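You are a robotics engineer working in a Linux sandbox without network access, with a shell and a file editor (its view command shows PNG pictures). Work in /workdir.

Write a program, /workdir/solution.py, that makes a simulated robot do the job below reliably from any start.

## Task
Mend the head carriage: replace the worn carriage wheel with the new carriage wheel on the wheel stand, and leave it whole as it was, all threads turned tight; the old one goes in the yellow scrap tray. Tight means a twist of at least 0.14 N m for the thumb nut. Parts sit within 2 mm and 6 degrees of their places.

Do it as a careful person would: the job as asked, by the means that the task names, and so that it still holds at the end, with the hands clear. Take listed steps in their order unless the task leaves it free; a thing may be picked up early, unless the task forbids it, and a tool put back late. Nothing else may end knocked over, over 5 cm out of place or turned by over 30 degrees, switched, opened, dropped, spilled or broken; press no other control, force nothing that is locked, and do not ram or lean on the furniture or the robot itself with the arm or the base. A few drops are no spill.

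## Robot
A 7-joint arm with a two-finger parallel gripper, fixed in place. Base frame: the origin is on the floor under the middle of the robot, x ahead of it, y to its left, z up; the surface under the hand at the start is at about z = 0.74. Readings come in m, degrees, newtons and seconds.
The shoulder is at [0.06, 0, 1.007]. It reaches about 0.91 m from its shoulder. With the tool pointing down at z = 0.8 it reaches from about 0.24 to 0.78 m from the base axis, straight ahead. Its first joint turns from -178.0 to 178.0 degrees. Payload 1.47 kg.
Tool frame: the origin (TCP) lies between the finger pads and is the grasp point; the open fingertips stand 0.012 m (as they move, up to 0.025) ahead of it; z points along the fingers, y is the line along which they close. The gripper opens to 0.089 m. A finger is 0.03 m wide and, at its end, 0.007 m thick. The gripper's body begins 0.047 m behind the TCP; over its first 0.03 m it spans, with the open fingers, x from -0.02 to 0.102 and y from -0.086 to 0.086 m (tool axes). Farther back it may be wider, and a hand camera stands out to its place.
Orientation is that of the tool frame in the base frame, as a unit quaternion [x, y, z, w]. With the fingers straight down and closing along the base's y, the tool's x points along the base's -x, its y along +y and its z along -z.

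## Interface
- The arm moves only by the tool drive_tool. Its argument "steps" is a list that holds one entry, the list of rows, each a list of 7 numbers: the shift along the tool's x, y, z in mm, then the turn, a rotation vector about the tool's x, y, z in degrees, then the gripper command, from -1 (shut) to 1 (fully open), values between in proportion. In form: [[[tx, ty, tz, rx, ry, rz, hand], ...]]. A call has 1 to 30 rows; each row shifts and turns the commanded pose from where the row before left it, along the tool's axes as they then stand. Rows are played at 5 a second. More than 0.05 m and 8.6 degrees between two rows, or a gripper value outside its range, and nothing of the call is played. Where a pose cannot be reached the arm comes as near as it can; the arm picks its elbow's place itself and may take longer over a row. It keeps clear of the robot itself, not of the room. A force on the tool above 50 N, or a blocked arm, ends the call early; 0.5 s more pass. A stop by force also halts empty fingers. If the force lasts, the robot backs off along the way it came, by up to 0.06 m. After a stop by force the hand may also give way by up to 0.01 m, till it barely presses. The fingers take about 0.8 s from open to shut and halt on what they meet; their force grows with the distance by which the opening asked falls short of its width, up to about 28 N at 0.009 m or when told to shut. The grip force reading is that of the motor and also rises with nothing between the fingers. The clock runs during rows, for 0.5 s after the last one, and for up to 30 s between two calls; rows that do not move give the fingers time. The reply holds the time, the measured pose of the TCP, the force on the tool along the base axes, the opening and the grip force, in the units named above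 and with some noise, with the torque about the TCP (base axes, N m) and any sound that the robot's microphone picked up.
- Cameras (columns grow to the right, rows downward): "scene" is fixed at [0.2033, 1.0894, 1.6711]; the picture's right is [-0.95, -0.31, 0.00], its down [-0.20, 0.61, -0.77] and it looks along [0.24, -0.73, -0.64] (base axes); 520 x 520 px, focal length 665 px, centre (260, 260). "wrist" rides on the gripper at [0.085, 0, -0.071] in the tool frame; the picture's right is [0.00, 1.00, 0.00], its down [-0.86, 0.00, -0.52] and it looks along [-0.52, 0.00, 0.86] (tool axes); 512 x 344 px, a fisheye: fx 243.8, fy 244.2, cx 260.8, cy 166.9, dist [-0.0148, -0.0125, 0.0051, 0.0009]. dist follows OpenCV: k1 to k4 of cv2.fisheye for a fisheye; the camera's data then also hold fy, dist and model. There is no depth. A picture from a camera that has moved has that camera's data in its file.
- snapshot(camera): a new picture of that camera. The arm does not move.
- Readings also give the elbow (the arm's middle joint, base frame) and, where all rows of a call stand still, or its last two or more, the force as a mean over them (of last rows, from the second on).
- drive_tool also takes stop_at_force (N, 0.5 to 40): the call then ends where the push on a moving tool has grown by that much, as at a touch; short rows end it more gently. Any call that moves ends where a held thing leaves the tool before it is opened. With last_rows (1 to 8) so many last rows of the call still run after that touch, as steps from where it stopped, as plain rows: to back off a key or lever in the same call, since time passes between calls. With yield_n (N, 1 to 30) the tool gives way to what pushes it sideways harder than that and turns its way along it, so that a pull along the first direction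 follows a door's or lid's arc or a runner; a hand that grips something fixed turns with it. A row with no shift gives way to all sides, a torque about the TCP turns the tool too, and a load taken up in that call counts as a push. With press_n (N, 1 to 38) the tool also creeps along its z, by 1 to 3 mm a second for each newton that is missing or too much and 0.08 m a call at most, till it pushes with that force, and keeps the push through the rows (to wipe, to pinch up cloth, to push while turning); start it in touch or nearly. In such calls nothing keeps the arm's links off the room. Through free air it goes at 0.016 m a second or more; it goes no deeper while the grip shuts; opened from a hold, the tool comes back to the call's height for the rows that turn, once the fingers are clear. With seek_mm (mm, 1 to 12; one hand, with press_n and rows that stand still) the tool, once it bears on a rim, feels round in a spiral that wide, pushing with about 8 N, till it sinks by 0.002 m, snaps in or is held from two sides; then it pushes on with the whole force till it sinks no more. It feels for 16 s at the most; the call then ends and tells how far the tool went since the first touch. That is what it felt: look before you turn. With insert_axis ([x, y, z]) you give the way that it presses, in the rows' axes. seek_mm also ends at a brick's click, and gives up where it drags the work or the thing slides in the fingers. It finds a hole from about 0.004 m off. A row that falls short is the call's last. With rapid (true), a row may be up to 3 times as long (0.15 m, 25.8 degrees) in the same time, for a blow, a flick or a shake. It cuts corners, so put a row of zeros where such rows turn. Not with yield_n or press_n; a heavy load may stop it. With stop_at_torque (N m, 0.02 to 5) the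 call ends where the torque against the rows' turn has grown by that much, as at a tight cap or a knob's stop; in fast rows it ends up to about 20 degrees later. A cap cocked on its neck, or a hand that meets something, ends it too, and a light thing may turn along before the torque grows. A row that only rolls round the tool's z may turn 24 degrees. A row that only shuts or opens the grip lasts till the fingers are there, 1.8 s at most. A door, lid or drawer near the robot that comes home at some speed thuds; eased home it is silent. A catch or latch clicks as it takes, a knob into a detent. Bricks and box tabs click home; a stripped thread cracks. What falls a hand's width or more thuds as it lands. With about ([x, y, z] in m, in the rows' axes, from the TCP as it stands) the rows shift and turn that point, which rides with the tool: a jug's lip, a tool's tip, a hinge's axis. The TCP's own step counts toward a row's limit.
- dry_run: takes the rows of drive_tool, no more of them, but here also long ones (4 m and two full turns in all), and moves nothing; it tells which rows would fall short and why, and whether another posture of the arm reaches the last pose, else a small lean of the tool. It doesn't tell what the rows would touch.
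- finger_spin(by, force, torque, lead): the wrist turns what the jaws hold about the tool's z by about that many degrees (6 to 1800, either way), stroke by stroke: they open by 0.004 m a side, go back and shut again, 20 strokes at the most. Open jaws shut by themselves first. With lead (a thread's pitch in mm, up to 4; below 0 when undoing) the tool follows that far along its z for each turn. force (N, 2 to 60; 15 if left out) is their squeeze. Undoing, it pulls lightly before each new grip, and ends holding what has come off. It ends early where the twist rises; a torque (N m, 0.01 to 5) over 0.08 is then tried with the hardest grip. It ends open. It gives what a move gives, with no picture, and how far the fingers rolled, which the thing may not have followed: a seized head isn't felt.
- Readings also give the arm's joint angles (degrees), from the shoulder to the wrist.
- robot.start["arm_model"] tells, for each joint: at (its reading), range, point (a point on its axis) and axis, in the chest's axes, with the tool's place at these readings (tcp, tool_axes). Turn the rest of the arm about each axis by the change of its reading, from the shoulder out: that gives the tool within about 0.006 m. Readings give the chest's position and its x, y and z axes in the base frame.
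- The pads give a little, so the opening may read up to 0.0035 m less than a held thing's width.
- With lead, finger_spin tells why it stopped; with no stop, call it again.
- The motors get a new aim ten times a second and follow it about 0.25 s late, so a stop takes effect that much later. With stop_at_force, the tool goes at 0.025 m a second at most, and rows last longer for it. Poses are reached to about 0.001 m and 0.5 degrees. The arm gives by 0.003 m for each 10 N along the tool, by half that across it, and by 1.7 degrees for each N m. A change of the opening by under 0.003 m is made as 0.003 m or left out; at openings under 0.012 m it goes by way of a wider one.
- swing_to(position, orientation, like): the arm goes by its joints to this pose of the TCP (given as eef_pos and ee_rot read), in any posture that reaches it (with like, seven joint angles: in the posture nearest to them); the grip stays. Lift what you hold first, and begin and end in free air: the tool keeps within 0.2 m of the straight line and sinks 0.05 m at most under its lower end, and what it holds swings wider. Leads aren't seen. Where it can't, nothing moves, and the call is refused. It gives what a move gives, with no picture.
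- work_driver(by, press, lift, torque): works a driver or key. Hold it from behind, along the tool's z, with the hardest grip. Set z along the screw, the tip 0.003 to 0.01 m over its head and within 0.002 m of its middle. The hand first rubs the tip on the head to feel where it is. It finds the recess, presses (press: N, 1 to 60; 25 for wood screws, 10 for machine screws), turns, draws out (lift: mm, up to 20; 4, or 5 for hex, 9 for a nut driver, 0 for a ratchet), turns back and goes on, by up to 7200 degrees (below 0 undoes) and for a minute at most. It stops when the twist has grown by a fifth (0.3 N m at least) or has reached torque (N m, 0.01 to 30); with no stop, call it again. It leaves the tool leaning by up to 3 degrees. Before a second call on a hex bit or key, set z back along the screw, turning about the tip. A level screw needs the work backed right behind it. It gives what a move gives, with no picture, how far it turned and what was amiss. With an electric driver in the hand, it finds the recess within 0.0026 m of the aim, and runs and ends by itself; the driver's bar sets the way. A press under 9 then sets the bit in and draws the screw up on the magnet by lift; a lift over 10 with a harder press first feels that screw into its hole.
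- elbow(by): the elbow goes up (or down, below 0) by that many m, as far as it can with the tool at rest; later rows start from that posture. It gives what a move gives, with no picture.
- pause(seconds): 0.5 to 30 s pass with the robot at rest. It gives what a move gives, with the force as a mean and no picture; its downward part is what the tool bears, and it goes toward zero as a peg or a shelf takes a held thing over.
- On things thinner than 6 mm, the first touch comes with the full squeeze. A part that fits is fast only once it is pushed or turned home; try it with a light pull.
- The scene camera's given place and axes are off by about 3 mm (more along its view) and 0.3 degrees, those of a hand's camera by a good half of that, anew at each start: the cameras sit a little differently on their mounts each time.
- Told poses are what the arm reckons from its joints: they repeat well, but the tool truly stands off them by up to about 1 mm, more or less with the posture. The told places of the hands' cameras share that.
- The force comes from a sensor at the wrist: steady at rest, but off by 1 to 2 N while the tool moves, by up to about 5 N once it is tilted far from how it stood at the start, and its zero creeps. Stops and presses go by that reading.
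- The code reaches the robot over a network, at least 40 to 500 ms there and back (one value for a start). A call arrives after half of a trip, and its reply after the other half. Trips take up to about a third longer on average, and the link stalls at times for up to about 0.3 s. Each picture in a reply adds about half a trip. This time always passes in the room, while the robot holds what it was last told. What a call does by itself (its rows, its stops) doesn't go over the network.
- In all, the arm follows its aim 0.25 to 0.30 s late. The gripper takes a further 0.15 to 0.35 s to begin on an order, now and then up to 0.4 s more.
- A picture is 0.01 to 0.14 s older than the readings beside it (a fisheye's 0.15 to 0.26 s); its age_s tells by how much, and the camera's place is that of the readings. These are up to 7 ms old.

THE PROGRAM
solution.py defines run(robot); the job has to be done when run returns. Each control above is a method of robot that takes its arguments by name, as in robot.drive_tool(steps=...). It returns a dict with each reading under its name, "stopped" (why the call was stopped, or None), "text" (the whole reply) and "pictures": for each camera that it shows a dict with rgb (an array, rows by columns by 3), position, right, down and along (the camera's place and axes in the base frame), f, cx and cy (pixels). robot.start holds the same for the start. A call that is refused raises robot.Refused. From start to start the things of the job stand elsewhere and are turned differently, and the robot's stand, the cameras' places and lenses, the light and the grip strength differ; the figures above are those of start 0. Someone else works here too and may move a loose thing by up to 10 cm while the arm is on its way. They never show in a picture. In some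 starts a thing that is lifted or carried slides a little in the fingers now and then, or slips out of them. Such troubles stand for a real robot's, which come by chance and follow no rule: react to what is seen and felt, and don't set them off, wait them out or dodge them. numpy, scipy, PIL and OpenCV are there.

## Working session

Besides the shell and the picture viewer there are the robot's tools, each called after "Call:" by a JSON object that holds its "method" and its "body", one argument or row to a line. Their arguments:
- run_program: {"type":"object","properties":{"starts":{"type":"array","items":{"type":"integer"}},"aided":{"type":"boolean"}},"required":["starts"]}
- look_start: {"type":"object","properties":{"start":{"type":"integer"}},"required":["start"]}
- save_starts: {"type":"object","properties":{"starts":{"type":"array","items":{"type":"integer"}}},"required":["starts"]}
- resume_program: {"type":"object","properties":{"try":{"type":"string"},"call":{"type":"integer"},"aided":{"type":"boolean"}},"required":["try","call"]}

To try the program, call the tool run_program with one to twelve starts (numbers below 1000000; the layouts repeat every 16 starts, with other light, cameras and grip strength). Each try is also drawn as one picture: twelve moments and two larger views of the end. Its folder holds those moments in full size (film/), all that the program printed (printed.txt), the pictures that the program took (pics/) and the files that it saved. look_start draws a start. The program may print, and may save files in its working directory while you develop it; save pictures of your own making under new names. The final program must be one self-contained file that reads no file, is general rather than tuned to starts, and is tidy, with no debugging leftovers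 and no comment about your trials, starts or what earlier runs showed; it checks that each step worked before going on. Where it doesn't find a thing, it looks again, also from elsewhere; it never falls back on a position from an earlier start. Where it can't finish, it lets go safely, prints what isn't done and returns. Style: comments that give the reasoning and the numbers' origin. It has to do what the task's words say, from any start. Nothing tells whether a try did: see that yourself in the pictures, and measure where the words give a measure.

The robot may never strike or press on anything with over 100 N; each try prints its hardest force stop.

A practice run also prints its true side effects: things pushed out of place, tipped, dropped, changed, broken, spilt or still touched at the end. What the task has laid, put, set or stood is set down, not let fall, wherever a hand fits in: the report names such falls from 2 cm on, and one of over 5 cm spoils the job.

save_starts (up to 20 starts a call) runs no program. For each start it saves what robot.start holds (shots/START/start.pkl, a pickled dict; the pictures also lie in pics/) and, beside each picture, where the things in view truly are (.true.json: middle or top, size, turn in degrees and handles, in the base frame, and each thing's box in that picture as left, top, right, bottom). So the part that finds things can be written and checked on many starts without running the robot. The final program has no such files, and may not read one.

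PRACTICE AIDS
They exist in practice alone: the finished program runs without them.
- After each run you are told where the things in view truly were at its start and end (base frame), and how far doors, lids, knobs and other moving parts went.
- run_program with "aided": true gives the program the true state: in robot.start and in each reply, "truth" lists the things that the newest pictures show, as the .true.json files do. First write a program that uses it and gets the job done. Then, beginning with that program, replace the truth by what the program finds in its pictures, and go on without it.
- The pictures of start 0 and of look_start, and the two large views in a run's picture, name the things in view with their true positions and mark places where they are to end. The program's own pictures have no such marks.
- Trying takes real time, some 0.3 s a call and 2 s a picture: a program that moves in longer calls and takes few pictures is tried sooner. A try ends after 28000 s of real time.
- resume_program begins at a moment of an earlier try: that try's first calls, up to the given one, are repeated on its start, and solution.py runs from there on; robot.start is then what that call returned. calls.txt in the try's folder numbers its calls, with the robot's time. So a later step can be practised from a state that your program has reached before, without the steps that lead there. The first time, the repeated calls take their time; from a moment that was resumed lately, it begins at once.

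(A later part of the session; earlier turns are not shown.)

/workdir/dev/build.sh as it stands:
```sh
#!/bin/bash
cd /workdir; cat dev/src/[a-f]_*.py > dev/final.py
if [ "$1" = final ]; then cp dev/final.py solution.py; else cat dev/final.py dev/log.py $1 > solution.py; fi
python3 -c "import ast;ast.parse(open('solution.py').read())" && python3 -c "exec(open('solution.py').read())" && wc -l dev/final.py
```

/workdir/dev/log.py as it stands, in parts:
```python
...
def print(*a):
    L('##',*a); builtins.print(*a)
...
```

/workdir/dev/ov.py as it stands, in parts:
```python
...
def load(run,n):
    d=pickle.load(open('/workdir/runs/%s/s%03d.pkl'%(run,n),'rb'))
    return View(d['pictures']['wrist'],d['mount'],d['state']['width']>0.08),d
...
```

```bash
cd /workdir; cat dev/src/f_job.py
```

```text
# --------------------------------------------------------------------------------------- job

STROKE = 60             # degrees; any further and a finger meets the block on the plate
STROKE_FEED = 0.0001    # a little less than the thread's 0.8 mm a turn, which the pads make up
STROKE_OPENING = 0.031  # just clear of the nut
MOST_TURNS = 10         # a nut takes a good six
TIGHT = 0.17            # N m; the task asks for 0.14, and a mean of three readings is good to 0.02
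TIGHT_AIM = 0.21        # well short of the 0.35 N m at which the pads slip
ROUNDS = 14             # of looking and acting, for each step


class Job(Hands):
    """The steps of the repair."""

    def __init__(self, robot):
        super().__init__(robot)
        self.nuts, self.plate, self.old_wheel, self.new_wheel = [], None, None, None

    def steps(self):
        """Each step returns True once it has seen that it is done, and is called again until then."""
        numbers = range(len(STUDS))
        return [("find the carriage", self.find_carriage),
                *((f"take off thumb nut {n + 1}", partial(self.take_off_nut, n)) for n in numbers),
                ("take off the front plate", self.take_off_plate),
                ("tell the worn wheel from the others", self.find_wheels),
                ("put the worn wheel in the scrap tray", self.scrap_old_wheel),
                ("fit the new wheel", lambda: self.put_on(self.new_wheel)),
                ("put the front plate back", lambda: self.put_on(self.plate)),
                *((f"screw thumb nut {n + 1} tight", partial(self.put_on_nut, n)) for n in numbers[::-1]),
                ("see that the worn wheel is still in the tray", self.scrap_old_wheel)]

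    def achieve(self, step):
        trouble, charted = "it does not come right", self.plate is None
        for _ in range(ROUNDS):
            try:
                if not charted:
                    self.chart_table()
                    charted = True
                if step():
                    return
            except Mishap as mishap:
                print(f"Trying again: {mishap}.")
                trouble, charted = str(mishap), self.plate is None
                self.free_hand()
        raise GiveUp(trouble)

    # ---- getting to know the carriage

    def sight_carriage(self):
        """Look over the table ahead, then to either side; the arm keeps short of anything tall."""
        table = self.bench.table
        for direction, distance in ((5, 0.42), (5, 0.32), (40, 0.42), (-35, 0.42)):
            ahead = rotation(direction)[:, 0]
            pose = Pose(at_height(SHOULDER + distance * ahead, table + 0.25), rotation(direction, -35))
            self.arm.swing(pose)
            self.arm.move(pose)
            view = self.view()
            places = view.candidates(PLATE, at_height(pose.position + 0.2 * ahead, table + 0.033), 0.25)
            # Nearest first, for the leaflet behind the carriage shows pictures of it.
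            for place in sorted(places, key=partial(apart, SHOULDER)):
                plate = fit_level([view], PLATE, at_height(place, table + PLATE_SEAT), table)
                if plate is not None:
                    return plate
        raise GiveUp("the carriage is not in sight")

    def touch_table(self):
        """One camera cannot tell the table's height to a millimetre, but the fingertips can."""
        bench, arm = self.bench, self.arm
        centre = bench.carriage.position
        for spot in bench.free_spots(0.05, centre - 0.1 * rotation(bearing(centre))[:, 0]):
            pose = Pose(spot, rotation(bearing(spot)))
            self.travel(pose.shifted(0.025 * UP), STROKE_OPENING)
            if arm.feel(pose.shifted(-0.025 * UP), 0.001, 3):
                bench.table = arm.hand.z - FINGERTIP
                return
        raise Mishap("the table was not felt")

    def find_carriage(self):
        bench = self.bench
        if bench.carriage is not None:
            self.chart_table()      # a repeat: first get clear of the table
        bench.carriage = self.sight_carriage()
        self.chart_table()
        self.touch_table()
        place = at_height(bench.carriage.position, bench.table + PLATE_SEAT)
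        views = [self.view_from(pose) for pose in self.viewpoints(place)]
        # Until the camera's error is known, close views agree only roughly.
        rough = fit_level(views, PLATE, place, bench.table, OUTLINE_MATCH / 2) if len(views) > 1 else None
        if rough is None:
            raise Mishap("the carriage is not where it seemed to be")
        self.mount, bench.carriage = fit_mount(views, rough)
        self.plate = Part("front plate", PLATE, bench.carriage, bench.carriage)
        for stud in bench.carriage.apply(STUDS):
            nut, wheel = (Pose(at_height(stud, bench.table + z)) for z in (NUT_SEAT, WHEEL_SEAT))
            self.nuts.append(Part("thumb nut", NUT, nut, nut))
            bench.parts.append(Part("wheel", WHEEL, wheel, wheel))
        bench.parts += [self.plate, *self.nuts]
        return True

    def find_wheels(self):
        """The worn wheel has the grey tyre; the new one is on the green stand nearest to the carriage."""
        bench, centre = self.bench, self.bench.carriage.position
        wheels = [part for part in bench.parts if part.kind is WHEEL]
        views = [self.view_from(pose) for pose in self.viewpoints(centre)]
        shades = [np.median([view.tyre_shade(wheel.pose.position) for view in views]) for wheel in wheels]
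        if max(shades) < 1.5 * np.median(shades):
            raise Mishap("no wheel looks more worn than the others")
        worn = np.argmax(shades)
        self.old_wheel = wheels[worn]
        self.old_wheel.name, self.old_wheel.kind = "worn wheel", WORN_WHEEL
        stands = self.overview.candidates(STAND, at_height(centre, bench.table + 0.004), 0.4)
        # Without a stand in sight, the search starts from the carriage.
        stand = min(filter(bench.safe_to_visit, stands), key=partial(apart, centre), default=centre)
        # The nut's seat is the closest measure of where that stud is.
        self.new_wheel = Part("new wheel", WHEEL, Pose(at_height(stand, bench.table + WHEEL_ON_STAND)),
                              self.nuts[worn].seat.at_height(self.old_wheel.seat.z), seated=False)
        bench.parts.append(self.new_wheel)
        return True

    # ---- threads

    def stroke_start(self, nut):
        """The hand's attitude at the anticlockwise end of a stroke.

        In mid stroke the fingers stand square to the line from the nut to the block, which keeps
        them clear of it; of the two ways round, the one nearer to the arm's bearing is in reach.
        """
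        line = heading(nut.seat.position - self.bench.carriage.position)
        middle = bearing(nut.seat.position) + wrap(2 * (line - bearing(nut.seat.position))) / 2
        return rotation(middle + STROKE / 2)

    def strokes(self, direction):
        """Rows for half a turn, clockwise for direction 1: open, go back, shut, turn; three times."""
        row, turn = self.arm.row, direction * STROKE / 3
        self.arm.opening, self.arm.holding = SHUT, False
        return 3 * ([row(opening=STROKE_OPENING)] + 3 * [row(0.0, -turn, STROKE_OPENING)]
                    + [row(), row(direction * STROKE_FEED, turn)] + 2 * [row(0.0, turn)])

    def comes_off(self):
        """Pull the gripped nut by 3 mm: if its thread still holds, the arm gives instead, with 5 to 10 N."""
        arm = self.arm
        start = arm.hand.z
        arm.play([arm.row(-0.003), arm.row(), arm.row()])
        if arm.hand.z - start > 0.0015:
            return True
        arm.play([arm.row(0.003)])
        return False

    @staticmethod
    def on_stud(nut):
        return (apart(nut.pose.position, nut.seat.position) < 0.003 and nut.pose.tilt < 6
                and nut.pose.z > nut.seat.z - 0.008)

    def reach_for_nut(self, nut):
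        """Centre the open fingers on a nut that is on its stud."""
        untouched = nut.level = nut.seated  # else its height, and so what the last look shows, is unsure
        nut.pose = Pose(at_height(nut.seat.position, nut.pose.z), self.stroke_start(nut))
        self.reach_for(nut, nut.pose, STROKE_OPENING)
        if untouched:
            # Seen from the very pose in which the nut will come back, the camera's errors cancel then.
            found = self.view().find_mark(NUT, nut.pose)
            nut.seat = nut.pose = Pose(nut.pose.position if found is None else found, nut.pose.axes)
            self.arm.settle(nut.pose)
        nut.seated = False

    def unscrew(self, nut):
        """Turn the nut until it comes off; it is then held. Turns beyond the thread's end do no harm."""
        arm = self.arm
        for _ in range(MOST_TURNS):
            nut.pose = arm.hand
            if not arm.play(self.strokes(-1)) or not arm.play(self.strokes(-1)) or arm.empty:
                raise Mishap("the thumb nut got away from the fingers")
            # Straight after an undoing stroke, since the least turn back would catch the thread again.
            self.held, self.grip, arm.holding = nut, Pose(np.zeros(3)), True
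            if self.comes_off():
                return
            self.held, arm.holding = None, False
        raise Mishap("the thumb nut does not come off")

    def start_thread(self, nut):
        """Set the held nut on the tip of its stud and give it its first turn."""
        arm = self.arm
        tip = nut.seat.at_height(self.bench.table + STUD_TIP - NUT.bottom) @ self.grip.inverse()
        self.aim_at(tip)
        if not arm.feel(tip.shifted(-0.004 * UP), 0.0005, 4):
            raise Mishap("the thumb nut missed its stud")
        # Slowly, so that a crossed thread is felt before it is forced.
        if not arm.play(10 * [arm.row(0.0, STROKE / 10)], stop_at_torque=0.1):
            arm.move(Pose(arm.hand.position, tip.axes))
            raise Mishap("the thread is crossed")
        if self.comes_off():
            raise Mishap("the thread did not catch")
        self.held = None
        arm.fingers(STROKE_OPENING)
        nut.pose = Pose(at_height(nut.seat.position, tip.z - 0.001), nut.seat.axes)
        arm.settle(nut.pose)

    def nut_is_down(self, nut):
        """From beside the open fingers the camera looks at 45 degrees, so height shows as a shift."""
        self.arm.settle(nut.seat)
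        found = self.view().find_mark(NUT, nut.seat, 0.009)
        if found is None:
            raise Mishap("the thumb nut is not on its stud")
        return apart(found, nut.seat.position) < 0.0012

    def screw_down(self, nut):
        """Run the nut down from the stroke's anticlockwise end until it bears; True if it is then home."""
        arm = self.arm
        arm.play([arm.row(0.0, STROKE / 3)] * 3)
        for _ in range(2 * MOST_TURNS):
            if not arm.play(self.strokes(1), stop_at_torque=0.1):
                break
            if arm.empty:
                raise Mishap("the thumb nut got away from the fingers")
            if arm.aim.z < nut.seat.z - 0.001:
                arm.play([arm.row(-0.001)])
        arm.fingers(STROKE_OPENING)
        return self.nut_is_down(nut)

    def tighten(self):
        """Turn on by degrees until the twist, read at rest, is enough."""
        arm = self.arm
        arm.play(2 * [arm.row()])
        zero = arm.reading["wrist_torque"][2]
        arm.fingers(SHUT)
        twists = [0.0] * 3
        if not arm.play(STROKE // 2 * [arm.row(0.0, 1.0)], stop_at_torque=0.12):
            while np.mean(twists[-3:]) < TIGHT_AIM and len(twists) < STROKE // 2:
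                arm.play([arm.row(0.0, 1.0), arm.row()])
                twists.append(arm.reading["wrist_torque"][2] - zero)
        arm.fingers(STROKE_OPENING)
        return np.mean(twists[-3:])

    # ---- the steps

    def lies_aside(self, part):
        return part.level and (apart(part.pose.position, self.bench.carriage.position)
                               > CARRIAGE_RADIUS + part.kind.radius)

    def take_off_nut(self, number):
        nut = self.nuts[number]
        if not nut.seated:
            self.locate(nut)
        if self.lies_aside(nut):
            return True
        if self.on_stud(nut):
            self.reach_for_nut(nut)
            self.unscrew(nut)
        else:
            self.pick_up(nut)
        self.park()
        return False

    def take_off_plate(self):
        plate = self.plate
        untouched = plate.seated
        if not untouched:
            self.locate(plate)
        if self.lies_aside(plate):
            return True
        if self.pick_up(plate) and untouched:
            plate.seat = Pose(self.arm.hand.apply(self.grip.position), plate.seat.axes)
        self.park()
        return False

    def pose_in_tray(self):
        """The hand's pose that rests the held wheel in the tray; a far tray takes a lean to reach."""
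        bench, middle, options = self.bench, self.bench.tray.position, []
        heights = bench.heights(self.held)
        for turn in range(-90, 91, 30):
            for lean in (0, -10, -20, -30):
                axes = rotation(bearing(middle) + turn, lean)
                hand = self.resting_pose(middle, axes, bench.table + TRAY_FLOOR)
                options.append((bench.crowding(heights, hand, WHEEL.width + FINGER_ROOM) + abs(turn) / 200
                                + (hand @ self.grip).tilt / 20, hand))
        return self.cheapest_in_reach(options, "the scrap tray")[1]

    def scrap_old_wheel(self):
        bench, wheel = self.bench, self.old_wheel
        if bench.tray is None:
            raise Mishap("the scrap tray is not in sight")
        if not wheel.seated:
            self.locate(wheel)
            bench.tray = bench.find_tray(self.view(), wheel.pose.position, 0.15) or bench.tray
            if bench.in_tray(wheel.pose.position):
                return True
        self.pick_up(wheel)
        for _ in range(3):
            tray, hand = bench.tray, self.pose_in_tray()
            self.carry_over(hand)
            # The tray may have been moved since the overview.
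            bench.tray = bench.find_tray(self.view(), tray.position, 0.15)
            if bench.tray is None:
                break
            if apart(bench.tray.position, tray.position) < 0.012:
                self.set_down(hand)
                return False
        raise Mishap("the scrap tray is no longer where it was")

    def aim_at(self, hand):
        """Bring the held part exactly over its place, provided that it has not slid in the fingers."""
        self.carry_over(hand)
        seen = self.seen_grip()
        if seen is None or np.linalg.norm(seen.position - self.grip.position) > 0.0013:
            raise Mishap(f"the {self.held.name} has slid in the fingers")
        self.arm.settle(hand.at_height(self.arm.aim.z))

    def put_on(self, part):
        """Slide the wheel or the plate down the studs."""
        arm = self.arm
        self.locate(part)
        if part.level and apart(part.pose.position, part.seat.position) < 0.003 and (
                part.kind is WHEEL or abs(wrap(part.pose.yaw - part.seat.yaw)) < 5):
            part.pose, part.seated = part.seat, True
            return True
        if not self.pick_up(part):
            self.park()
            return False
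        # The holes have half a millimetre of play, which at the plate's apex is under a degree.
        for turn in (0.0, 0.8, -0.8):
            hand = part.seat @ Pose(np.zeros(3), rotation(turn)) @ self.grip.inverse()
            self.aim_at(hand)
            # A firmer push gets past friction on the stud; the spiral is for a hole that has missed it.
            slide = partial(arm.feel, hand.shifted(-0.003 * UP), 0.001)
            seek = partial(arm.play, 5 * [arm.row()], press_n=8, seek_mm=4)
            for push in (partial(slide, 5), partial(slide, 8), seek, seek):
                push()
                if arm.hand.z - hand.z <= 0.0015:
                    self.let_go()
                    return False
        raise Mishap(f"the {part.name} does not go onto the studs")

    def put_on_nut(self, number):
        nut = self.nuts[number]
        self.locate(nut)
        if self.on_stud(nut):
            self.reach_for_nut(nut)
        elif self.pick_up(nut):
            self.start_thread(nut)
        else:
            self.park()
            return False
        for _ in range(4):
            # Noise may stop a stroke, but three stops short of the plate mean a crossed thread.
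            if not any(self.screw_down(nut) for _ in range(3)):
                self.unscrew(nut)
                raise Mishap("the thumb nut does not run down")
            nut.pose, nut.seated = nut.seat, True
            twist = self.tighten()
            if self.nut_is_down(nut) and twist >= TIGHT:
                print(f"Thumb nut {number + 1} holds {twist:.2f} N m.")
                return True
        raise Mishap("the thumb nut does not get tight")

    def withdraw(self):
        """Put down whatever is held and take the hand well clear."""
        try:
            self.free_hand()
        except (Mishap, GiveUp, self.robot.Refused):
            if self.held is not None:
                self.arm.feel(self.arm.aim.at_height(self.bench.table), 0.002, 3)
                self.let_go()
        self.arm.play(self.arm.rows_through([self.arm.aim.at_height(self.bench.table + 0.2)], 0.02))


def run(robot):
    job = Job(robot)
    steps = job.steps()
    try:
        while steps:
            job.achieve(steps[0][1])
            steps.pop(0)
        print("The new wheel is in, the carriage is whole and tight, the worn wheel is in the tray.")
    except (GiveUp, Mishap, robot.Refused) as reason:
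        print(f"Stopped: {reason}. Not done: {'; '.join(name for name, _ in steps)}.")
    job.withdraw()
```

```bash
cd /workdir; dev/build.sh
```

```text
1378 dev/final.py
```

Call:
{"method": "run_program", "body": {
  "starts": [16,1023,1051,1019,1007,1087,1096,1034,1046,1073,1057,1045],
  "aided": true
}}

```text
start 16: the program ran to its end; ended at 1494 s after 602 calls; force stops 0; side effects: none; picture: runs/026_start16/film.png
truly, at the start (base frame, m): carriage wheel middle [0.566, 0.166, 0.759], turned -90.0 degrees; carriage wheel middle [0.566, 0.11, 0.759], turned -90.0 degrees; carriage wheel middle [0.403, -0.022, 0.757], turned -59.0 degrees; front plate middle [0.536, 0.138, 0.778], turned -90.0 degrees; thumb nut middle [0.566, 0.166, 0.78], turned -90.0 degrees; thumb nut middle [0.566, 0.11, 0.78], turned -90.0 degrees; thumb nut middle [0.505, 0.138, 0.78], turned -90.0 degrees; worn carriage wheel middle [0.505, 0.138, 0.759], turned -90.0 degrees; yellow scrap tray top [0.545, 0.368, 0.744], turned -90.0 degrees; blue stepper driver middle [0.508, -0.195, 0.755], turned -90.0 degrees; gold stepper driver middle [0.508, -0.145, 0.755], turned -90.0 degrees; gold stepper driver middle [0.56, -0.195, 0.755], turned -90.0 degrees; blue stepper driver middle [0.56, -0.145, 0.755], turned -90.0 degrees; antistatic mat middle [0.56, -0.17, 0.742], turned -90.0 degrees; blue stepper driver middle [0.612, -0.195, 0.755], turned -90.0 degrees; wheel stand middle [0.403, -0.022, 0.748], turned -59.0 degrees
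truly, at the end (base frame, m): carriage wheel middle [0.566, 0.166, 0.759], turned -90.0 degrees; carriage wheel middle [0.566, 0.109, 0.759], turned -90.0 degrees; carriage wheel middle [0.506, 0.138, 0.759], turned -39.0 degrees; front plate middle [0.536, 0.138, 0.778], turned -90.0 degrees; thumb nut middle [0.566, 0.166, 0.781], turned -109.0 degrees; thumb nut middle [0.566, 0.11, 0.781], turned -163.0 degrees; thumb nut middle [0.505, 0.138, 0.781], turned -118.0 degrees; worn carriage wheel middle [0.546, 0.372, 0.749], turned -72.0 degrees; yellow scrap tray top [0.545, 0.368, 0.744], turned -90.0 degrees; scrap tray middle [0.545, 0.368, 0.752], turned -90.0 degrees; carriage leaflet middle [0.885, 0.215, 0.873], turned -97.0 degrees
Thumb nut 3 holds 0.21 N m.
Thumb nut 2 holds 0.24 N m.
Trying again: the thumb nut has slid in the fingers.
Thumb nut 1 holds 0.21 N m.
The new wheel is in, the carriage is whole and tight, the worn wheel is in the tray.

start 1023: the program ran to its end; ended at 1474 s after 563 calls; force stops 0; side effects: none; picture: runs/026_start1023/film.png
truly, at the start (base frame, m): carriage wheel middle [0.616, 0.166, 0.759], turned -90.0 degrees; carriage wheel middle [0.647, -0.045, 0.757], turned -128.0 degrees; front plate middle [0.586, 0.138, 0.778], turned -90.0 degrees; thumb nut middle [0.616, 0.166, 0.78], turned -90.0 degrees; thumb nut middle [0.616, 0.11, 0.78], turned -90.0 degrees; thumb nut middle [0.555, 0.138, 0.78], turned -90.0 degrees; worn carriage wheel middle [0.555, 0.138, 0.759], turned -90.0 degrees; yellow scrap tray top [0.607, 0.266, 0.744], turned -71.0 degrees; scrap tray middle [0.607, 0.266, 0.752], turned -71.0 degrees; gold stepper driver middle [0.558, -0.145, 0.755], turned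 -90.0 degrees
truly, at the end (base frame, m): carriage wheel middle [0.616, 0.166, 0.759], turned -90.0 degrees; carriage wheel middle [0.556, 0.138, 0.759], turned -98.0 degrees; front plate middle [0.586, 0.138, 0.778], turned -90.0 degrees; thumb nut middle [0.616, 0.166, 0.781], turned -83.0 degrees; thumb nut middle [0.616, 0.11, 0.781], turned -88.0 degrees; thumb nut middle [0.555, 0.138, 0.781], turned -113.0 degrees; worn carriage wheel middle [0.608, 0.269, 0.749], turned -83.0 degrees; yellow scrap tray top [0.607, 0.266, 0.744], turned -71.0 degrees; scrap tray middle [0.607, 0.266, 0.752], turned -71.0 degrees; carriage leaflet middle [0.901, 0.144, 0.873], turned -88.0 degrees; wheel stand middle [0.647, -0.045, 0.748], turned -128.0 degrees
Thumb nut 3 holds 0.21 N m.
Thumb nut 2 holds 0.24 N m.
Thumb nut 1 holds 0.22 N m.
The new wheel is in, the carriage is whole and tight, the worn wheel is in the tray.

start 1051: the program ran to its end; ended at 1564 s after 563 calls; force stops 0; side effects: none; picture: runs/026_start1051/film.png
truly, at the start (base frame, m): carriage wheel middle [0.616, 0.116, 0.759], turned -90.0 degrees; carriage wheel middle [0.711, -0.085, 0.757], turned -64.0 degrees; front plate middle [0.586, 0.088, 0.778], turned -90.0 degrees; thumb nut middle [0.616, 0.116, 0.78], turned -90.0 degrees; thumb nut middle [0.616, 0.06, 0.78], turned -90.0 degrees; thumb nut middle [0.555, 0.088, 0.78], turned -90.0 degrees; worn carriage wheel middle [0.555, 0.088, 0.759], turned -90.0 degrees; yellow scrap tray top [0.595, 0.318, 0.744], turned -90.0 degrees; gold stepper driver middle [0.558, -0.195, 0.755], turned -90.0 degrees; blue stepper driver middle [0.61, -0.195, 0.755], turned -90.0 degrees; blue stepper driver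 middle [0.558, -0.245, 0.755], turned -90.0 degrees; antistatic mat middle [0.61, -0.22, 0.742], turned -90.0 degrees; gold stepper driver middle [0.61, -0.245, 0.755], turned -90.0 degrees
truly, at the end (base frame, m): carriage wheel middle [0.616, 0.116, 0.759], turned -90.0 degrees; carriage wheel middle [0.616, 0.06, 0.759], turned -90.0 degrees; carriage wheel middle [0.555, 0.088, 0.759], turned 46.0 degrees; front plate middle [0.585, 0.088, 0.778], turned -90.0 degrees; thumb nut middle [0.616, 0.116, 0.781], turned -99.0 degrees; thumb nut middle [0.616, 0.06, 0.781], turned -95.0 degrees; thumb nut middle [0.555, 0.088, 0.781], turned -112.0 degrees; worn carriage wheel middle [0.598, 0.322, 0.749], turned -70.0 degrees; yellow scrap tray top [0.595, 0.318, 0.744], turned -90.0 degrees; scrap tray middle [0.595, 0.318, 0.752], turned -90.0 degrees; carriage leaflet middle [0.883, 0.194, 0.873], turned -90.0 degrees
Thumb nut 3 holds 0.21 N m.
Thumb nut 2 holds 0.22 N m.
Thumb nut 1 holds 0.21 N m.
The new wheel is in, the carriage is whole and tight, the worn wheel is in the tray.

start 1019: the program ran to its end; ended at 1439 s after 602 calls; force stops 0; side effects: none; picture: runs/026_start1019/film.png
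truly, at the start (base frame, m): carriage wheel middle [0.616, 0.116, 0.759], turned -90.0 degrees; carriage wheel middle [0.711, -0.085, 0.757], turned -64.0 degrees; front plate middle [0.586, 0.088, 0.778], turned -90.0 degrees; thumb nut middle [0.616, 0.116, 0.78], turned -90.0 degrees; thumb nut middle [0.616, 0.06, 0.78], turned -90.0 degrees; thumb nut middle [0.555, 0.088, 0.78], turned -90.0 degrees; worn carriage wheel middle [0.555, 0.088, 0.759], turned -90.0 degrees; yellow scrap tray top [0.595, 0.318, 0.744], turned -90.0 degrees; gold stepper driver middle [0.558, -0.195, 0.755], turned -90.0 degrees; blue stepper driver middle [0.61, -0.195, 0.755], turned -90.0 degrees; blue stepper driver middle [0.558, -0.245, 0.755], turned -90.0 degrees; wheel stand middle [0.711, -0.085, 0.748], turned -64.0 degrees; antistatic mat middle [0.61, -0.22, 0.742], turned -90.0 degrees; gold stepper driver middle [0.61, -0.245, 0.755], turned -90.0 degrees; blue stepper driver middle [0.662, -0.245, 0.755], turned -90.0 degrees
truly, at the end (base frame, m): carriage wheel middle [0.616, 0.116, 0.759], turned -90.0 degrees; carriage wheel middle [0.616, 0.06, 0.759], turned -90.0 degrees; carriage wheel middle [0.555, 0.088, 0.759], turned 45.0 degrees; front plate middle [0.586, 0.087, 0.778], turned -90.0 degrees; thumb nut middle [0.616, 0.116, 0.78], turned 36.0 degrees; thumb nut middle [0.616, 0.06, 0.781], turned -91.0 degrees; thumb nut middle [0.555, 0.088, 0.781], turned -115.0 degrees; worn carriage wheel middle [0.594, 0.321, 0.749], turned -70.0 degrees; yellow scrap tray top [0.595, 0.318, 0.744], turned -90.0 degrees; scrap tray middle [0.595, 0.318, 0.752], turned -90.0 degrees; carriage leaflet middle [0.883, 0.194, 0.873], turned -90.0 degrees
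Thumb nut 3 holds 0.22 N m.
Trying again: the thumb nut has slid in the fingers.
Thumb nut 2 holds 0.24 N m.
Thumb nut 1 holds 0.21 N m.
The new wheel is in, the carriage is whole and tight, the worn wheel is in the tray.

start 1007: the program ran to its end; ended at 1383 s after 570 calls; force stops 0; side effects: none; picture: runs/026_start1007/film.png
truly, at the start (base frame, m): carriage wheel middle [0.616, 0.166, 0.759], turned -90.0 degrees; carriage wheel middle [0.616, 0.11, 0.759], turned -90.0 degrees; carriage wheel middle [0.647, -0.045, 0.757], turned -128.0 degrees; front plate middle [0.586, 0.138, 0.778], turned -90.0 degrees; thumb nut middle [0.616, 0.166, 0.78], turned -90.0 degrees; thumb nut middle [0.616, 0.11, 0.78], turned -90.0 degrees; thumb nut middle [0.555, 0.138, 0.78], turned -90.0 degrees; worn carriage wheel middle [0.555, 0.138, 0.759], turned -90.0 degrees; yellow scrap tray top [0.607, 0.266, 0.744], turned -71.0 degrees; gold stepper driver middle [0.558, -0.145, 0.755], turned -90.0 degrees; blue stepper driver middle [0.558, -0.195, 0.755], turned -90.0 degrees; blue stepper driver middle [0.61, -0.145, 0.755], turned -90.0 degrees; gold stepper driver middle [0.61, -0.195, 0.755], turned -90.0 degrees; antistatic mat middle [0.61, -0.17, 0.742], turned -90.0 degrees; wheel stand middle [0.647, -0.045, 0.748], turned -128.0 degrees; blue stepper driver middle [0.662, -0.195, 0.755], turned -90.0 degrees
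truly, at the end (base frame, m): carriage wheel middle [0.616, 0.166, 0.759], turned -90.0 degrees; carriage wheel middle [0.555, 0.138, 0.759], turned -99.0 degrees; front plate middle [0.585, 0.138, 0.778], turned -90.0 degrees; thumb nut middle [0.616, 0.166, 0.781], turned -87.0 degrees; thumb nut middle [0.616, 0.11, 0.781], turned -91.0 degrees; thumb nut middle [0.555, 0.138, 0.781], turned -150.0 degrees; worn carriage wheel middle [0.609, 0.267, 0.749], turned -85.0 degrees; yellow scrap tray top [0.607, 0.266, 0.744], turned -71.0 degrees; scrap tray middle [0.607, 0.266, 0.752], turned -71.0 degrees; carriage leaflet middle [0.901, 0.144, 0.873], turned -88.0 degrees; wheel stand middle [0.647, -0.045, 0.748], turned -128.0 degrees
Thumb nut 3 holds 0.22 N m.
Thumb nut 2 holds 0.23 N m.
Thumb nut 1 holds 0.22 N m.
The new wheel is in, the carriage is whole and tight, the worn wheel is in the tray.

start 1087: the program ran to its end; ended at 1409 s after 594 calls; force stops 0; side effects: none; picture: runs/026_start1087/film.png
truly, at the start (base frame, m): carriage wheel middle [0.616, 0.166, 0.759], turned -90.0 degrees; carriage wheel middle [0.647, -0.045, 0.757], turned -128.0 degrees; front plate middle [0.586, 0.138, 0.778], turned -90.0 degrees; thumb nut middle [0.616, 0.166, 0.78], turned -90.0 degrees; thumb nut middle [0.616, 0.11, 0.78], turned -90.0 degrees; thumb nut middle [0.555, 0.138, 0.78], turned -90.0 degrees; worn carriage wheel middle [0.555, 0.138, 0.759], turned -90.0 degrees; yellow scrap tray top [0.607, 0.266, 0.744], turned -71.0 degrees; gold stepper driver middle [0.558, -0.145, 0.755], turned -90.0 degrees; wheel stand middle [0.647, -0.045, 0.748], turned -128.0 degrees; blue stepper driver middle [0.61,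 -0.145, 0.755], turned -90.0 degrees; scrap tray middle [0.607, 0.266, 0.752], turned -71.0 degrees; blue stepper driver middle [0.558, -0.195, 0.755], turned -90.0 degrees; antistatic mat middle [0.61, -0.17, 0.742], turned -90.0 degrees; gold stepper driver middle [0.61, -0.195, 0.755], turned -90.0 degrees; blue stepper driver middle [0.662, -0.195, 0.755], turned -90.0 degrees
truly, at the end (base frame, m): carriage wheel middle [0.616, 0.166, 0.759], turned -90.0 degrees; carriage wheel middle [0.556, 0.138, 0.759], turned -98.0 degrees; front plate middle [0.586, 0.138, 0.778], turned -90.0 degrees; thumb nut middle [0.616, 0.166, 0.781], turned -118.0 degrees; thumb nut middle [0.616, 0.11, 0.781], turned -92.0 degrees; thumb nut middle [0.555, 0.138, 0.781], turned -126.0 degrees; worn carriage wheel middle [0.607, 0.268, 0.749], turned -84.0 degrees; yellow scrap tray top [0.607, 0.266, 0.744], turned -71.0 degrees; scrap tray middle [0.607, 0.266, 0.752], turned -71.0 degrees; carriage leaflet middle [0.901, 0.144, 0.873], turned -88.0 degrees; wheel stand middle [0.647, -0.045, 0.748], turned -128.0 degrees
Thumb nut 3 holds 0.23 N m.
Trying again: the thumb nut has slid in the fingers.
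Thumb nut 2 holds 0.22 N m.
Thumb nut 1 holds 0.23 N m.
The new wheel is in, the carriage is whole and tight, the worn wheel is in the tray.

start 1096: the program ran to its end; ended at 1434 s after 637 calls; force stops 0; side effects: none; picture: runs/026_start1096/film.png
truly, at the start (base frame, m): carriage wheel middle [0.716, -0.04, 0.759], turned -90.0 degrees; carriage wheel middle [0.782, -0.16, 0.757], turned -105.0 degrees; front plate middle [0.686, -0.012, 0.778], turned -90.0 degrees; thumb nut middle [0.716, 0.016, 0.78], turned -90.0 degrees; thumb nut middle [0.716, -0.04, 0.78], turned -90.0 degrees; thumb nut middle [0.655, -0.012, 0.78], turned -90.0 degrees; worn carriage wheel middle [0.655, -0.012, 0.759], turned -90.0 degrees; yellow scrap tray top [0.695, 0.218, 0.744], turned -90.0 degrees; gold stepper driver middle [0.658, -0.295, 0.755], turned -90.0 degrees; blue stepper driver middle [0.658, -0.345, 0.755], turned -90.0 degrees; blue stepper driver middle [0.71, -0.295, 0.755], turned -90.0 degrees
truly, at the end (base frame, m): carriage wheel middle [0.716, 0.016, 0.759], turned -90.0 degrees; carriage wheel middle [0.716, -0.04, 0.759], turned -90.0 degrees; carriage wheel middle [0.656, -0.012, 0.759], turned -47.0 degrees; front plate middle [0.685, -0.012, 0.778], turned -90.0 degrees; thumb nut middle [0.716, 0.016, 0.781], turned -121.0 degrees; thumb nut middle [0.716, -0.04, 0.781], turned -94.0 degrees; thumb nut middle [0.655, -0.012, 0.781], turned -126.0 degrees; worn carriage wheel middle [0.695, 0.222, 0.749], turned -70.0 degrees; yellow scrap tray top [0.695, 0.218, 0.744], turned -90.0 degrees; scrap tray middle [0.695, 0.218, 0.752], turned -90.0 degrees; carriage leaflet middle [1.022, -0.055, 0.873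], turned -97.0 degrees; wheel stand middle [0.782, -0.16, 0.748], turned -105.0 degrees
Thumb nut 3 holds 0.21 N m.
Thumb nut 2 holds 0.21 N m.
Thumb nut 1 holds 0.21 N m.
The new wheel is in, the carriage is whole and tight, the worn wheel is in the tray.

start 1034: the program ran to its end; ended at 1336 s after 579 calls; force stops 0; side effects: none; picture: runs/026_start1034/film.png
truly, at the start (base frame, m): carriage wheel middle [0.666, 0.016, 0.759], turned -90.0 degrees; carriage wheel middle [0.582, -0.135, 0.757], turned -57.0 degrees; front plate middle [0.636, -0.012, 0.778], turned -90.0 degrees; thumb nut middle [0.666, 0.016, 0.78], turned -90.0 degrees; thumb nut middle [0.666, -0.04, 0.78], turned -90.0 degrees; thumb nut middle [0.605, -0.012, 0.78], turned -90.0 degrees; worn carriage wheel middle [0.605, -0.012, 0.759], turned -90.0 degrees; yellow scrap tray top [0.645, 0.218, 0.744], turned -90.0 degrees; scrap tray middle [0.645, 0.218, 0.752], turned -90.0 degrees; wheel stand middle [0.582, -0.135, 0.748], turned -57.0 degrees
truly, at the end (base frame, m): carriage wheel middle [0.666, 0.016, 0.759], turned -90.0 degrees; carriage wheel middle [0.605, -0.012, 0.759], turned -16.0 degrees; front plate middle [0.636, -0.013, 0.778], turned -90.0 degrees; thumb nut middle [0.666, 0.016, 0.781], turned -97.0 degrees; thumb nut middle [0.666, -0.04, 0.781], turned -79.0 degrees; thumb nut middle [0.605, -0.012, 0.781], turned -100.0 degrees; worn carriage wheel middle [0.644, 0.222, 0.749], turned -69.0 degrees; yellow scrap tray top [0.645, 0.218, 0.744], turned -90.0 degrees; scrap tray middle [0.645, 0.218, 0.752], turned -90.0 degrees; carriage leaflet middle [0.959, 0.001, 0.873], turned -106.0 degrees; wheel stand middle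 [0.582, -0.135, 0.748], turned -57.0 degrees
Thumb nut 3 holds 0.21 N m.
Thumb nut 2 holds 0.22 N m.
Thumb nut 1 holds 0.22 N m.
The new wheel is in, the carriage is whole and tight, the worn wheel is in the tray.

start 1046: the program ran to its end; ended at 1686 s after 657 calls; force stops 0; side effects: none; picture: runs/026_start1046/film.png
truly, at the start (base frame, m): carriage wheel middle [0.666, 0.01, 0.759], turned -90.0 degrees; carriage wheel middle [0.628, -0.079, 0.757], turned -65.0 degrees; front plate middle [0.636, 0.038, 0.778], turned -90.0 degrees; thumb nut middle [0.666, 0.066, 0.78], turned -90.0 degrees; thumb nut middle [0.666, 0.01, 0.78], turned -90.0 degrees; thumb nut middle [0.605, 0.038, 0.78], turned -90.0 degrees; worn carriage wheel middle [0.605, 0.038, 0.759], turned -90.0 degrees; yellow scrap tray top [0.645, 0.268, 0.744], turned -90.0 degrees; scrap tray middle [0.645, 0.268, 0.752], turned -90.0 degrees
truly, at the end (base frame, m): carriage wheel middle [0.666, 0.066, 0.759], turned -90.0 degrees; carriage wheel middle [0.666, 0.01, 0.759], turned -90.0 degrees; carriage wheel middle [0.605, 0.038, 0.759], turned -28.0 degrees; front plate middle [0.635, 0.038, 0.778], turned -90.0 degrees; thumb nut middle [0.666, 0.066, 0.781], turned -89.0 degrees; thumb nut middle [0.666, 0.01, 0.781], turned -104.0 degrees; thumb nut middle [0.605, 0.038, 0.781], turned -95.0 degrees; worn carriage wheel middle [0.646, 0.271, 0.749], turned -64.0 degrees; yellow scrap tray top [0.645, 0.268, 0.744], turned -90.0 degrees; scrap tray middle [0.645, 0.268, 0.752], turned -90.0 degrees; carriage leaflet middle [0.941, 0.021, 0.873], turned -103.0 degrees; wheel stand middle [0.628, -0.079, 0.748], turned -65.0 degrees
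Trying again: the part slipped out of the fingers.
Trying again: the new wheel has slid in the fingers.
Trying again: the front plate has slid in the fingers.
Thumb nut 3 holds 0.23 N m.
Thumb nut 2 holds 0.21 N m.
Thumb nut 1 holds 0.22 N m.
The new wheel is in, the carriage is whole and tight, the worn wheel is in the tray.

start 1073: the program ran to its end; ended at 1420 s after 581 calls; force stops 0; side effects: none; picture: runs/026_start1073/film.png
truly, at the start (base frame, m): carriage wheel middle [0.616, 0.06, 0.759], turned -90.0 degrees; carriage wheel middle [0.466, -0.012, 0.757], turned -91.0 degrees; front plate middle [0.586, 0.088, 0.778], turned -90.0 degrees; thumb nut middle [0.616, 0.116, 0.78], turned -90.0 degrees; thumb nut middle [0.616, 0.06, 0.78], turned -90.0 degrees; thumb nut middle [0.555, 0.088, 0.78], turned -90.0 degrees; worn carriage wheel middle [0.555, 0.088, 0.759], turned -90.0 degrees; yellow scrap tray top [0.595, 0.318, 0.744], turned -90.0 degrees; scrap tray middle [0.595, 0.318, 0.752], turned -90.0 degrees
truly, at the end (base frame, m): carriage wheel middle [0.616, 0.116, 0.759], turned -90.0 degrees; carriage wheel middle [0.616, 0.06, 0.759], turned -90.0 degrees; carriage wheel middle [0.555, 0.088, 0.759], turned -61.0 degrees; front plate middle [0.585, 0.088, 0.778], turned -90.0 degrees; thumb nut middle [0.616, 0.116, 0.781], turned -97.0 degrees; thumb nut middle [0.616, 0.06, 0.781], turned -97.0 degrees; thumb nut middle [0.555, 0.088, 0.781], turned -113.0 degrees; worn carriage wheel middle [0.597, 0.323, 0.749], turned -70.0 degrees; yellow scrap tray top [0.595, 0.318, 0.744], turned -90.0 degrees; scrap tray middle [0.595, 0.318, 0.752], turned -90.0 degrees; carriage leaflet middle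 [0.871, 0.129, 0.873], turned -77.0 degrees; wheel stand middle [0.466, -0.012, 0.748], turned -91.0 degrees
Trying again: the front plate is no longer where it was.
Thumb nut 3 holds 0.21 N m.
Thumb nut 2 holds 0.21 N m.
Thumb nut 1 holds 0.24 N m.
The new wheel is in, the carriage is whole and tight, the worn wheel is in the tray.

start 1057: the program ran to its end; ended at 1423 s after 612 calls; force stops 0; side effects: none; picture: runs/026_start1057/film.png
truly, at the start (base frame, m): carriage wheel middle [0.616, 0.116, 0.759], turned -90.0 degrees; carriage wheel middle [0.466, -0.012, 0.757], turned -91.0 degrees; front plate middle [0.586, 0.088, 0.778], turned -90.0 degrees; thumb nut middle [0.616, 0.116, 0.78], turned -90.0 degrees; thumb nut middle [0.616, 0.06, 0.78], turned -90.0 degrees; thumb nut middle [0.555, 0.088, 0.78], turned -90.0 degrees; worn carriage wheel middle [0.555, 0.088, 0.759], turned -90.0 degrees; yellow scrap tray top [0.595, 0.318, 0.744], turned -90.0 degrees; wheel stand middle [0.466, -0.012, 0.748], turned -91.0 degrees; scrap tray middle [0.595, 0.318, 0.752], turned -90.0 degrees
truly, at the end (base frame, m): carriage wheel middle [0.616, 0.116, 0.759], turned -90.0 degrees; carriage wheel middle [0.555, 0.088, 0.759], turned -60.0 degrees; front plate middle [0.586, 0.088, 0.778], turned -90.0 degrees; thumb nut middle [0.616, 0.116, 0.781], turned -98.0 degrees; thumb nut middle [0.616, 0.06, 0.781], turned 24.0 degrees; thumb nut middle [0.555, 0.088, 0.781], turned 164.0 degrees; worn carriage wheel middle [0.593, 0.32, 0.749], turned -8.0 degrees; yellow scrap tray top [0.595, 0.318, 0.744], turned -90.0 degrees; scrap tray middle [0.595, 0.318, 0.752], turned -90.0 degrees; carriage leaflet middle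 [0.871, 0.129, 0.873], turned -77.0 degrees; wheel stand middle [0.466, -0.013, 0.748], turned -91.0 degrees
Trying again: the part slipped out of the fingers.
Trying again: the part slipped out of the fingers.
Trying again: the part slipped out of the fingers.
Thumb nut 3 holds 0.23 N m.
Thumb nut 2 holds 0.22 N m.
Thumb nut 1 holds 0.23 N m.
The new wheel is in, the carriage is whole and tight, the worn wheel is in the tray.

start 1045: the program ran to its end; ended at 1456 s after 582 calls; force stops 0; side effects: none; picture: runs/026_start1045/film.png
truly, at the start (base frame, m): carriage wheel middle [0.716, 0.06, 0.759], turned -90.0 degrees; carriage wheel middle [0.658, -0.081, 0.757], turned -104.0 degrees; front plate middle [0.686, 0.088, 0.778], turned -90.0 degrees; thumb nut middle [0.716, 0.116, 0.78], turned -90.0 degrees; thumb nut middle [0.716, 0.06, 0.78], turned -90.0 degrees; thumb nut middle [0.655, 0.088, 0.78], turned -90.0 degrees; worn carriage wheel middle [0.655, 0.088, 0.759], turned -90.0 degrees; yellow scrap tray top [0.695, 0.318, 0.744], turned -90.0 degrees; scrap tray middle [0.695, 0.318, 0.752], turned -90.0 degrees
truly, at the end (base frame, m): carriage wheel middle [0.716, 0.116, 0.759], turned -90.0 degrees; carriage wheel middle [0.716, 0.06, 0.759], turned -90.0 degrees; carriage wheel middle [0.655, 0.088, 0.759], turned -65.0 degrees; front plate middle [0.686, 0.088, 0.778], turned -91.0 degrees; thumb nut middle [0.716, 0.116, 0.781], turned -110.0 degrees; thumb nut middle [0.716, 0.06, 0.781], turned -122.0 degrees; thumb nut middle [0.655, 0.088, 0.781], turned -115.0 degrees; worn carriage wheel middle [0.696, 0.322, 0.749], turned -74.0 degrees; yellow scrap tray top [0.695, 0.318, 0.744],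 turned -90.0 degrees; scrap tray middle [0.695, 0.318, 0.752], turned -90.0 degrees; carriage leaflet middle [0.95, 0.126, 0.873], turned -85.0 degrees; wheel stand middle [0.658, -0.081, 0.748], turned -104.0 degrees
Thumb nut 3 holds 0.22 N m.
Thumb nut 2 holds 0.22 N m.
Thumb nut 1 holds 0.21 N m.
The new wheel is in, the carriage is whole and tight, the worn wheel is in the tray.
```

```bash
cd /workdir; ls runs | tail -15; ls runs/026_start1019 | head -20; python3 - <<'E'
import pickle,glob
for r in ['026_start1019','026_start1057','026_start1023']:
    fs=sorted(glob.glob(f'runs/{r}/s*.pkl'))
    for f in (fs[2],fs[-2],fs[-5],fs[-6]):
        d=pickle.load(open(f,'rb'))
        print(f)
        for t in d['truth'] or []:
            if t['name'] in('thumb nut','front plate'): print('  ',{k:v for k,v in t.items() if k not in('box','boxes')})
E
```

```text
020_start29
020_start31
020_start6
026_start1007
026_start1019
026_start1023
026_start1034
026_start1045
026_start1046
026_start1051
026_start1057
026_start1073
026_start1087
026_start1096
026_start16
calls.txt
film
film.png
log.txt
pics
printed.txt
s001.pkl
s002.pkl
s003.pkl
s004.pkl
s005.pkl
s006.pkl
s007.pkl
s008.pkl
s009.pkl
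s010.pkl
s011.pkl
s012.pkl
s013.pkl
s014.pkl
runs/026_start1019/s003.pkl
   {'name': 'front plate', 'centre': [0.586, 0.088, 0.778], 'size': [0.08, 0.085, 0.027], 'yaw': -90.0, 'tilt': 0, 'foot_top_z': [0.764, 0.791]}
   {'name': 'thumb nut', 'centre': [0.616, 0.116, 0.78], 'size': [0.025, 0.025, 0.014], 'yaw': -90.0, 'tilt': 0, 'foot_top_z': [0.773, 0.787]}
   {'name': 'thumb nut', 'centre': [0.616, 0.06, 0.78], 'size': [0.025, 0.025, 0.014], 'yaw': -90.0, 'tilt': 0, 'foot_top_z': [0.773, 0.787]}
   {'name': 'thumb nut', 'centre': [0.555, 0.088, 0.78], 'size': [0.025, 0.025, 0.014], 'yaw': -90.0, 'tilt': 0, 'foot_top_z': [0.773, 0.787]}
runs/026_start1019/s113.pkl
   {'name': 'front plate', 'centre': [0.586, 0.087, 0.778], 'size': [0.08, 0.085, 0.027], 'yaw': -90.0, 'tilt': 0, 'foot_top_z': [0.764, 0.791]}
   {'name': 'thumb nut', 'centre': [0.616, 0.116, 0.78], 'size': [0.025, 0.025, 0.014], 'yaw': 36.0, 'tilt': 0, 'foot_top_z': [0.773, 0.787]}
   {'name': 'thumb nut', 'centre': [0.616, 0.06, 0.781], 'size': [0.025, 0.025, 0.014], 'yaw': -91.0, 'tilt': 0, 'foot_top_z': [0.774, 0.788]}
   {'name': 'thumb nut', 'centre': [0.555, 0.088, 0.781], 'size': [0.025, 0.025, 0.014], 'yaw': -115.0, 'tilt': 0, 'foot_top_z': [0.774, 0.788]}
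runs/026_start1019/s110.pkl
   {'name': 'front plate', 'centre': [0.586, 0.087, 0.778], 'size': [0.08, 0.085, 0.027], 'yaw': -90.0, 'tilt': 0, 'foot_top_z': [0.764, 0.791]}
   {'name': 'thumb nut', 'centre': [0.616, 0.116, 0.78], 'size': [0.025, 0.025, 0.014], 'yaw': 36.0, 'tilt': 0, 'foot_top_z': [0.773, 0.787]}
   {'name': 'thumb nut', 'centre': [0.616, 0.06, 0.781], 'size': [0.025, 0.025, 0.014], 'yaw': -91.0, 'tilt': 0, 'foot_top_z': [0.774, 0.788]}
   {'name': 'thumb nut', 'centre': [0.555, 0.088, 0.781], 'size': [0.025, 0.025, 0.014], 'yaw': -115.0, 'tilt': 0, 'foot_top_z': [0.774, 0.788]}
runs/026_start1019/s109.pkl
   {'name': 'front plate', 'centre': [0.586, 0.087, 0.778], 'size': [0.08, 0.085, 0.027], 'yaw': -90.0, 'tilt': 0, 'foot_top_z': [0.764, 0.791]}
   {'name': 'thumb nut', 'centre': [0.616, 0.116, 0.78], 'size': [0.025, 0.025, 0.014], 'yaw': 36.0, 'tilt': 0, 'foot_top_z': [0.773, 0.787]}
   {'name': 'thumb nut', 'centre': [0.616, 0.06, 0.781], 'size': [0.025, 0.025, 0.014], 'yaw': -91.0, 'tilt': 0, 'foot_top_z': [0.774, 0.788]}
   {'name': 'thumb nut', 'centre': [0.555, 0.088, 0.781], 'size': [0.025, 0.025, 0.014], 'yaw': -115.0, 'tilt': 0, 'foot_top_z': [0.774, 0.788]}
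runs/026_start1057/s003.pkl
   {'name': 'front plate', 'centre': [0.586, 0.088, 0.778], 'size': [0.08, 0.085, 0.027], 'yaw': -90.0, 'tilt': 0, 'foot_top_z': [0.764, 0.791]}
   {'name': 'thumb nut', 'centre': [0.616, 0.116, 0.78], 'size': [0.025, 0.025, 0.014], 'yaw': -90.0, 'tilt': 0, 'foot_top_z': [0.773, 0.787]}
   {'name': 'thumb nut', 'centre': [0.616, 0.06, 0.78], 'size': [0.025, 0.025, 0.014], 'yaw': -90.0, 'tilt': 0, 'foot_top_z': [0.773, 0.787]}
   {'name': 'thumb nut', 'centre': [0.555, 0.088, 0.78], 'size': [0.025, 0.025, 0.014], 'yaw': -90.0, 'tilt': 0, 'foot_top_z': [0.773, 0.787]}
runs/026_start1057/s119.pkl
   {'name': 'front plate', 'centre': [0.586, 0.088, 0.778], 'size': [0.08, 0.085, 0.027], 'yaw': -90.0, 'tilt': 0, 'foot_top_z': [0.764, 0.791]}
   {'name': 'thumb nut', 'centre': [0.616, 0.116, 0.781], 'size': [0.025, 0.025, 0.014], 'yaw': -98.0, 'tilt': 0, 'foot_top_z': [0.774, 0.788]}
   {'name': 'thumb nut', 'centre': [0.616, 0.06, 0.781], 'size': [0.025, 0.025, 0.014], 'yaw': 24.0, 'tilt': 0, 'foot_top_z': [0.774, 0.788]}
   {'name': 'thumb nut', 'centre': [0.555, 0.088, 0.781], 'size': [0.025, 0.025, 0.014], 'yaw': 164.0, 'tilt': 0, 'foot_top_z': [0.774, 0.788]}
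runs/026_start1057/s116.pkl
   {'name': 'front plate', 'centre': [0.586, 0.088, 0.778], 'size': [0.08, 0.085, 0.027], 'yaw': -90.0, 'tilt': 0, 'foot_top_z': [0.764, 0.791]}
   {'name': 'thumb nut', 'centre': [0.616, 0.116, 0.781], 'size': [0.025, 0.025, 0.014], 'yaw': -98.0, 'tilt': 0, 'foot_top_z': [0.774, 0.788]}
   {'name': 'thumb nut', 'centre': [0.616, 0.06, 0.781], 'size': [0.025, 0.025, 0.014], 'yaw': 24.0, 'tilt': 0, 'foot_top_z': [0.774, 0.788]}
   {'name': 'thumb nut', 'centre': [0.555, 0.088, 0.781], 'size': [0.025, 0.025, 0.014], 'yaw': 164.0, 'tilt': 0, 'foot_top_z': [0.774, 0.788]}
runs/026_start1057/s115.pkl
   {'name': 'front plate', 'centre': [0.586, 0.088, 0.778], 'size': [0.08, 0.085, 0.027], 'yaw': -90.0, 'tilt': 0, 'foot_top_z': [0.764, 0.791]}
   {'name': 'thumb nut', 'centre': [0.616, 0.116, 0.781], 'size': [0.025, 0.025, 0.014], 'yaw': -98.0, 'tilt': 0, 'foot_top_z': [0.774, 0.788]}
   {'name': 'thumb nut', 'centre': [0.616, 0.06, 0.781], 'size': [0.025, 0.025, 0.014], 'yaw': 24.0, 'tilt': 0, 'foot_top_z': [0.774, 0.788]}
   {'name': 'thumb nut', 'centre': [0.555, 0.088, 0.781], 'size': [0.025, 0.025, 0.014], 'yaw': 164.0, 'tilt': 0, 'foot_top_z': [0.774, 0.788]}
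runs/026_start1023/s003.pkl
   {'name': 'front plate', 'centre': [0.586, 0.138, 0.778], 'size': [0.08, 0.085, 0.027], 'yaw': -90.0, 'tilt': 0, 'foot_top_z': [0.764, 0.791]}
   {'name': 'thumb nut', 'centre': [0.616, 0.166, 0.78], 'size': [0.025, 0.025, 0.014], 'yaw': -90.0, 'tilt': 0, 'foot_top_z': [0.773, 0.787]}
   {'name': 'thumb nut', 'centre': [0.616, 0.11, 0.78], 'size': [0.025, 0.025, 0.014], 'yaw': -90.0, 'tilt': 0, 'foot_top_z': [0.773, 0.787]}
   {'name': 'thumb nut', 'centre': [0.555, 0.138, 0.78], 'size': [0.025, 0.025, 0.014], 'yaw': -90.0, 'tilt': 0, 'foot_top_z': [0.773, 0.787]}
runs/026_start1023/s105.pkl
   {'name': 'front plate', 'centre': [0.586, 0.138, 0.778], 'size': [0.08, 0.085, 0.027], 'yaw': -90.0, 'tilt': 0, 'foot_top_z': [0.764, 0.791]}
   {'name': 'thumb nut', 'centre': [0.616, 0.166, 0.781], 'size': [0.025, 0.025, 0.014], 'yaw': -83.0, 'tilt': 0, 'foot_top_z': [0.774, 0.788]}
   {'name': 'thumb nut', 'centre': [0.616, 0.11, 0.781], 'size': [0.025, 0.025, 0.014], 'yaw': -88.0, 'tilt': 0, 'foot_top_z': [0.774, 0.788]}
   {'name': 'thumb nut', 'centre': [0.555, 0.138, 0.781], 'size': [0.025, 0.025, 0.014], 'yaw': -113.0, 'tilt': 0, 'foot_top_z': [0.774, 0.788]}
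runs/026_start1023/s102.pkl
   {'name': 'front plate', 'centre': [0.586, 0.138, 0.778], 'size': [0.08, 0.085, 0.027], 'yaw': -90.0, 'tilt': 0, 'foot_top_z': [0.764, 0.791]}
   {'name': 'thumb nut', 'centre': [0.616, 0.166, 0.781], 'size': [0.025, 0.025, 0.014], 'yaw': -83.0, 'tilt': 0, 'foot_top_z': [0.774, 0.788]}
   {'name': 'thumb nut', 'centre': [0.616, 0.11, 0.781], 'size': [0.025, 0.025, 0.014], 'yaw': -88.0, 'tilt': 0, 'foot_top_z': [0.774, 0.788]}
   {'name': 'thumb nut', 'centre': [0.555, 0.138, 0.781], 'size': [0.025, 0.025, 0.014], 'yaw': -113.0, 'tilt': 0, 'foot_top_z': [0.774, 0.788]}
runs/026_start1023/s101.pkl
   {'name': 'front plate', 'centre': [0.586, 0.138, 0.778], 'size': [0.08, 0.085, 0.027], 'yaw': -90.0, 'tilt': 0, 'foot_top_z': [0.764, 0.791]}
   {'name': 'thumb nut', 'centre': [0.616, 0.166, 0.781], 'size': [0.025, 0.025, 0.014], 'yaw': -83.0, 'tilt': 0, 'foot_top_z': [0.774, 0.788]}
   {'name': 'thumb nut', 'centre': [0.616, 0.11, 0.781], 'size': [0.025, 0.025, 0.014], 'yaw': -88.0, 'tilt': 0, 'foot_top_z': [0.774, 0.788]}
   {'name': 'thumb nut', 'centre': [0.555, 0.138, 0.781], 'size': [0.025, 0.025, 0.014], 'yaw': -113.0, 'tilt': 0, 'foot_top_z': [0.774, 0.788]}
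```

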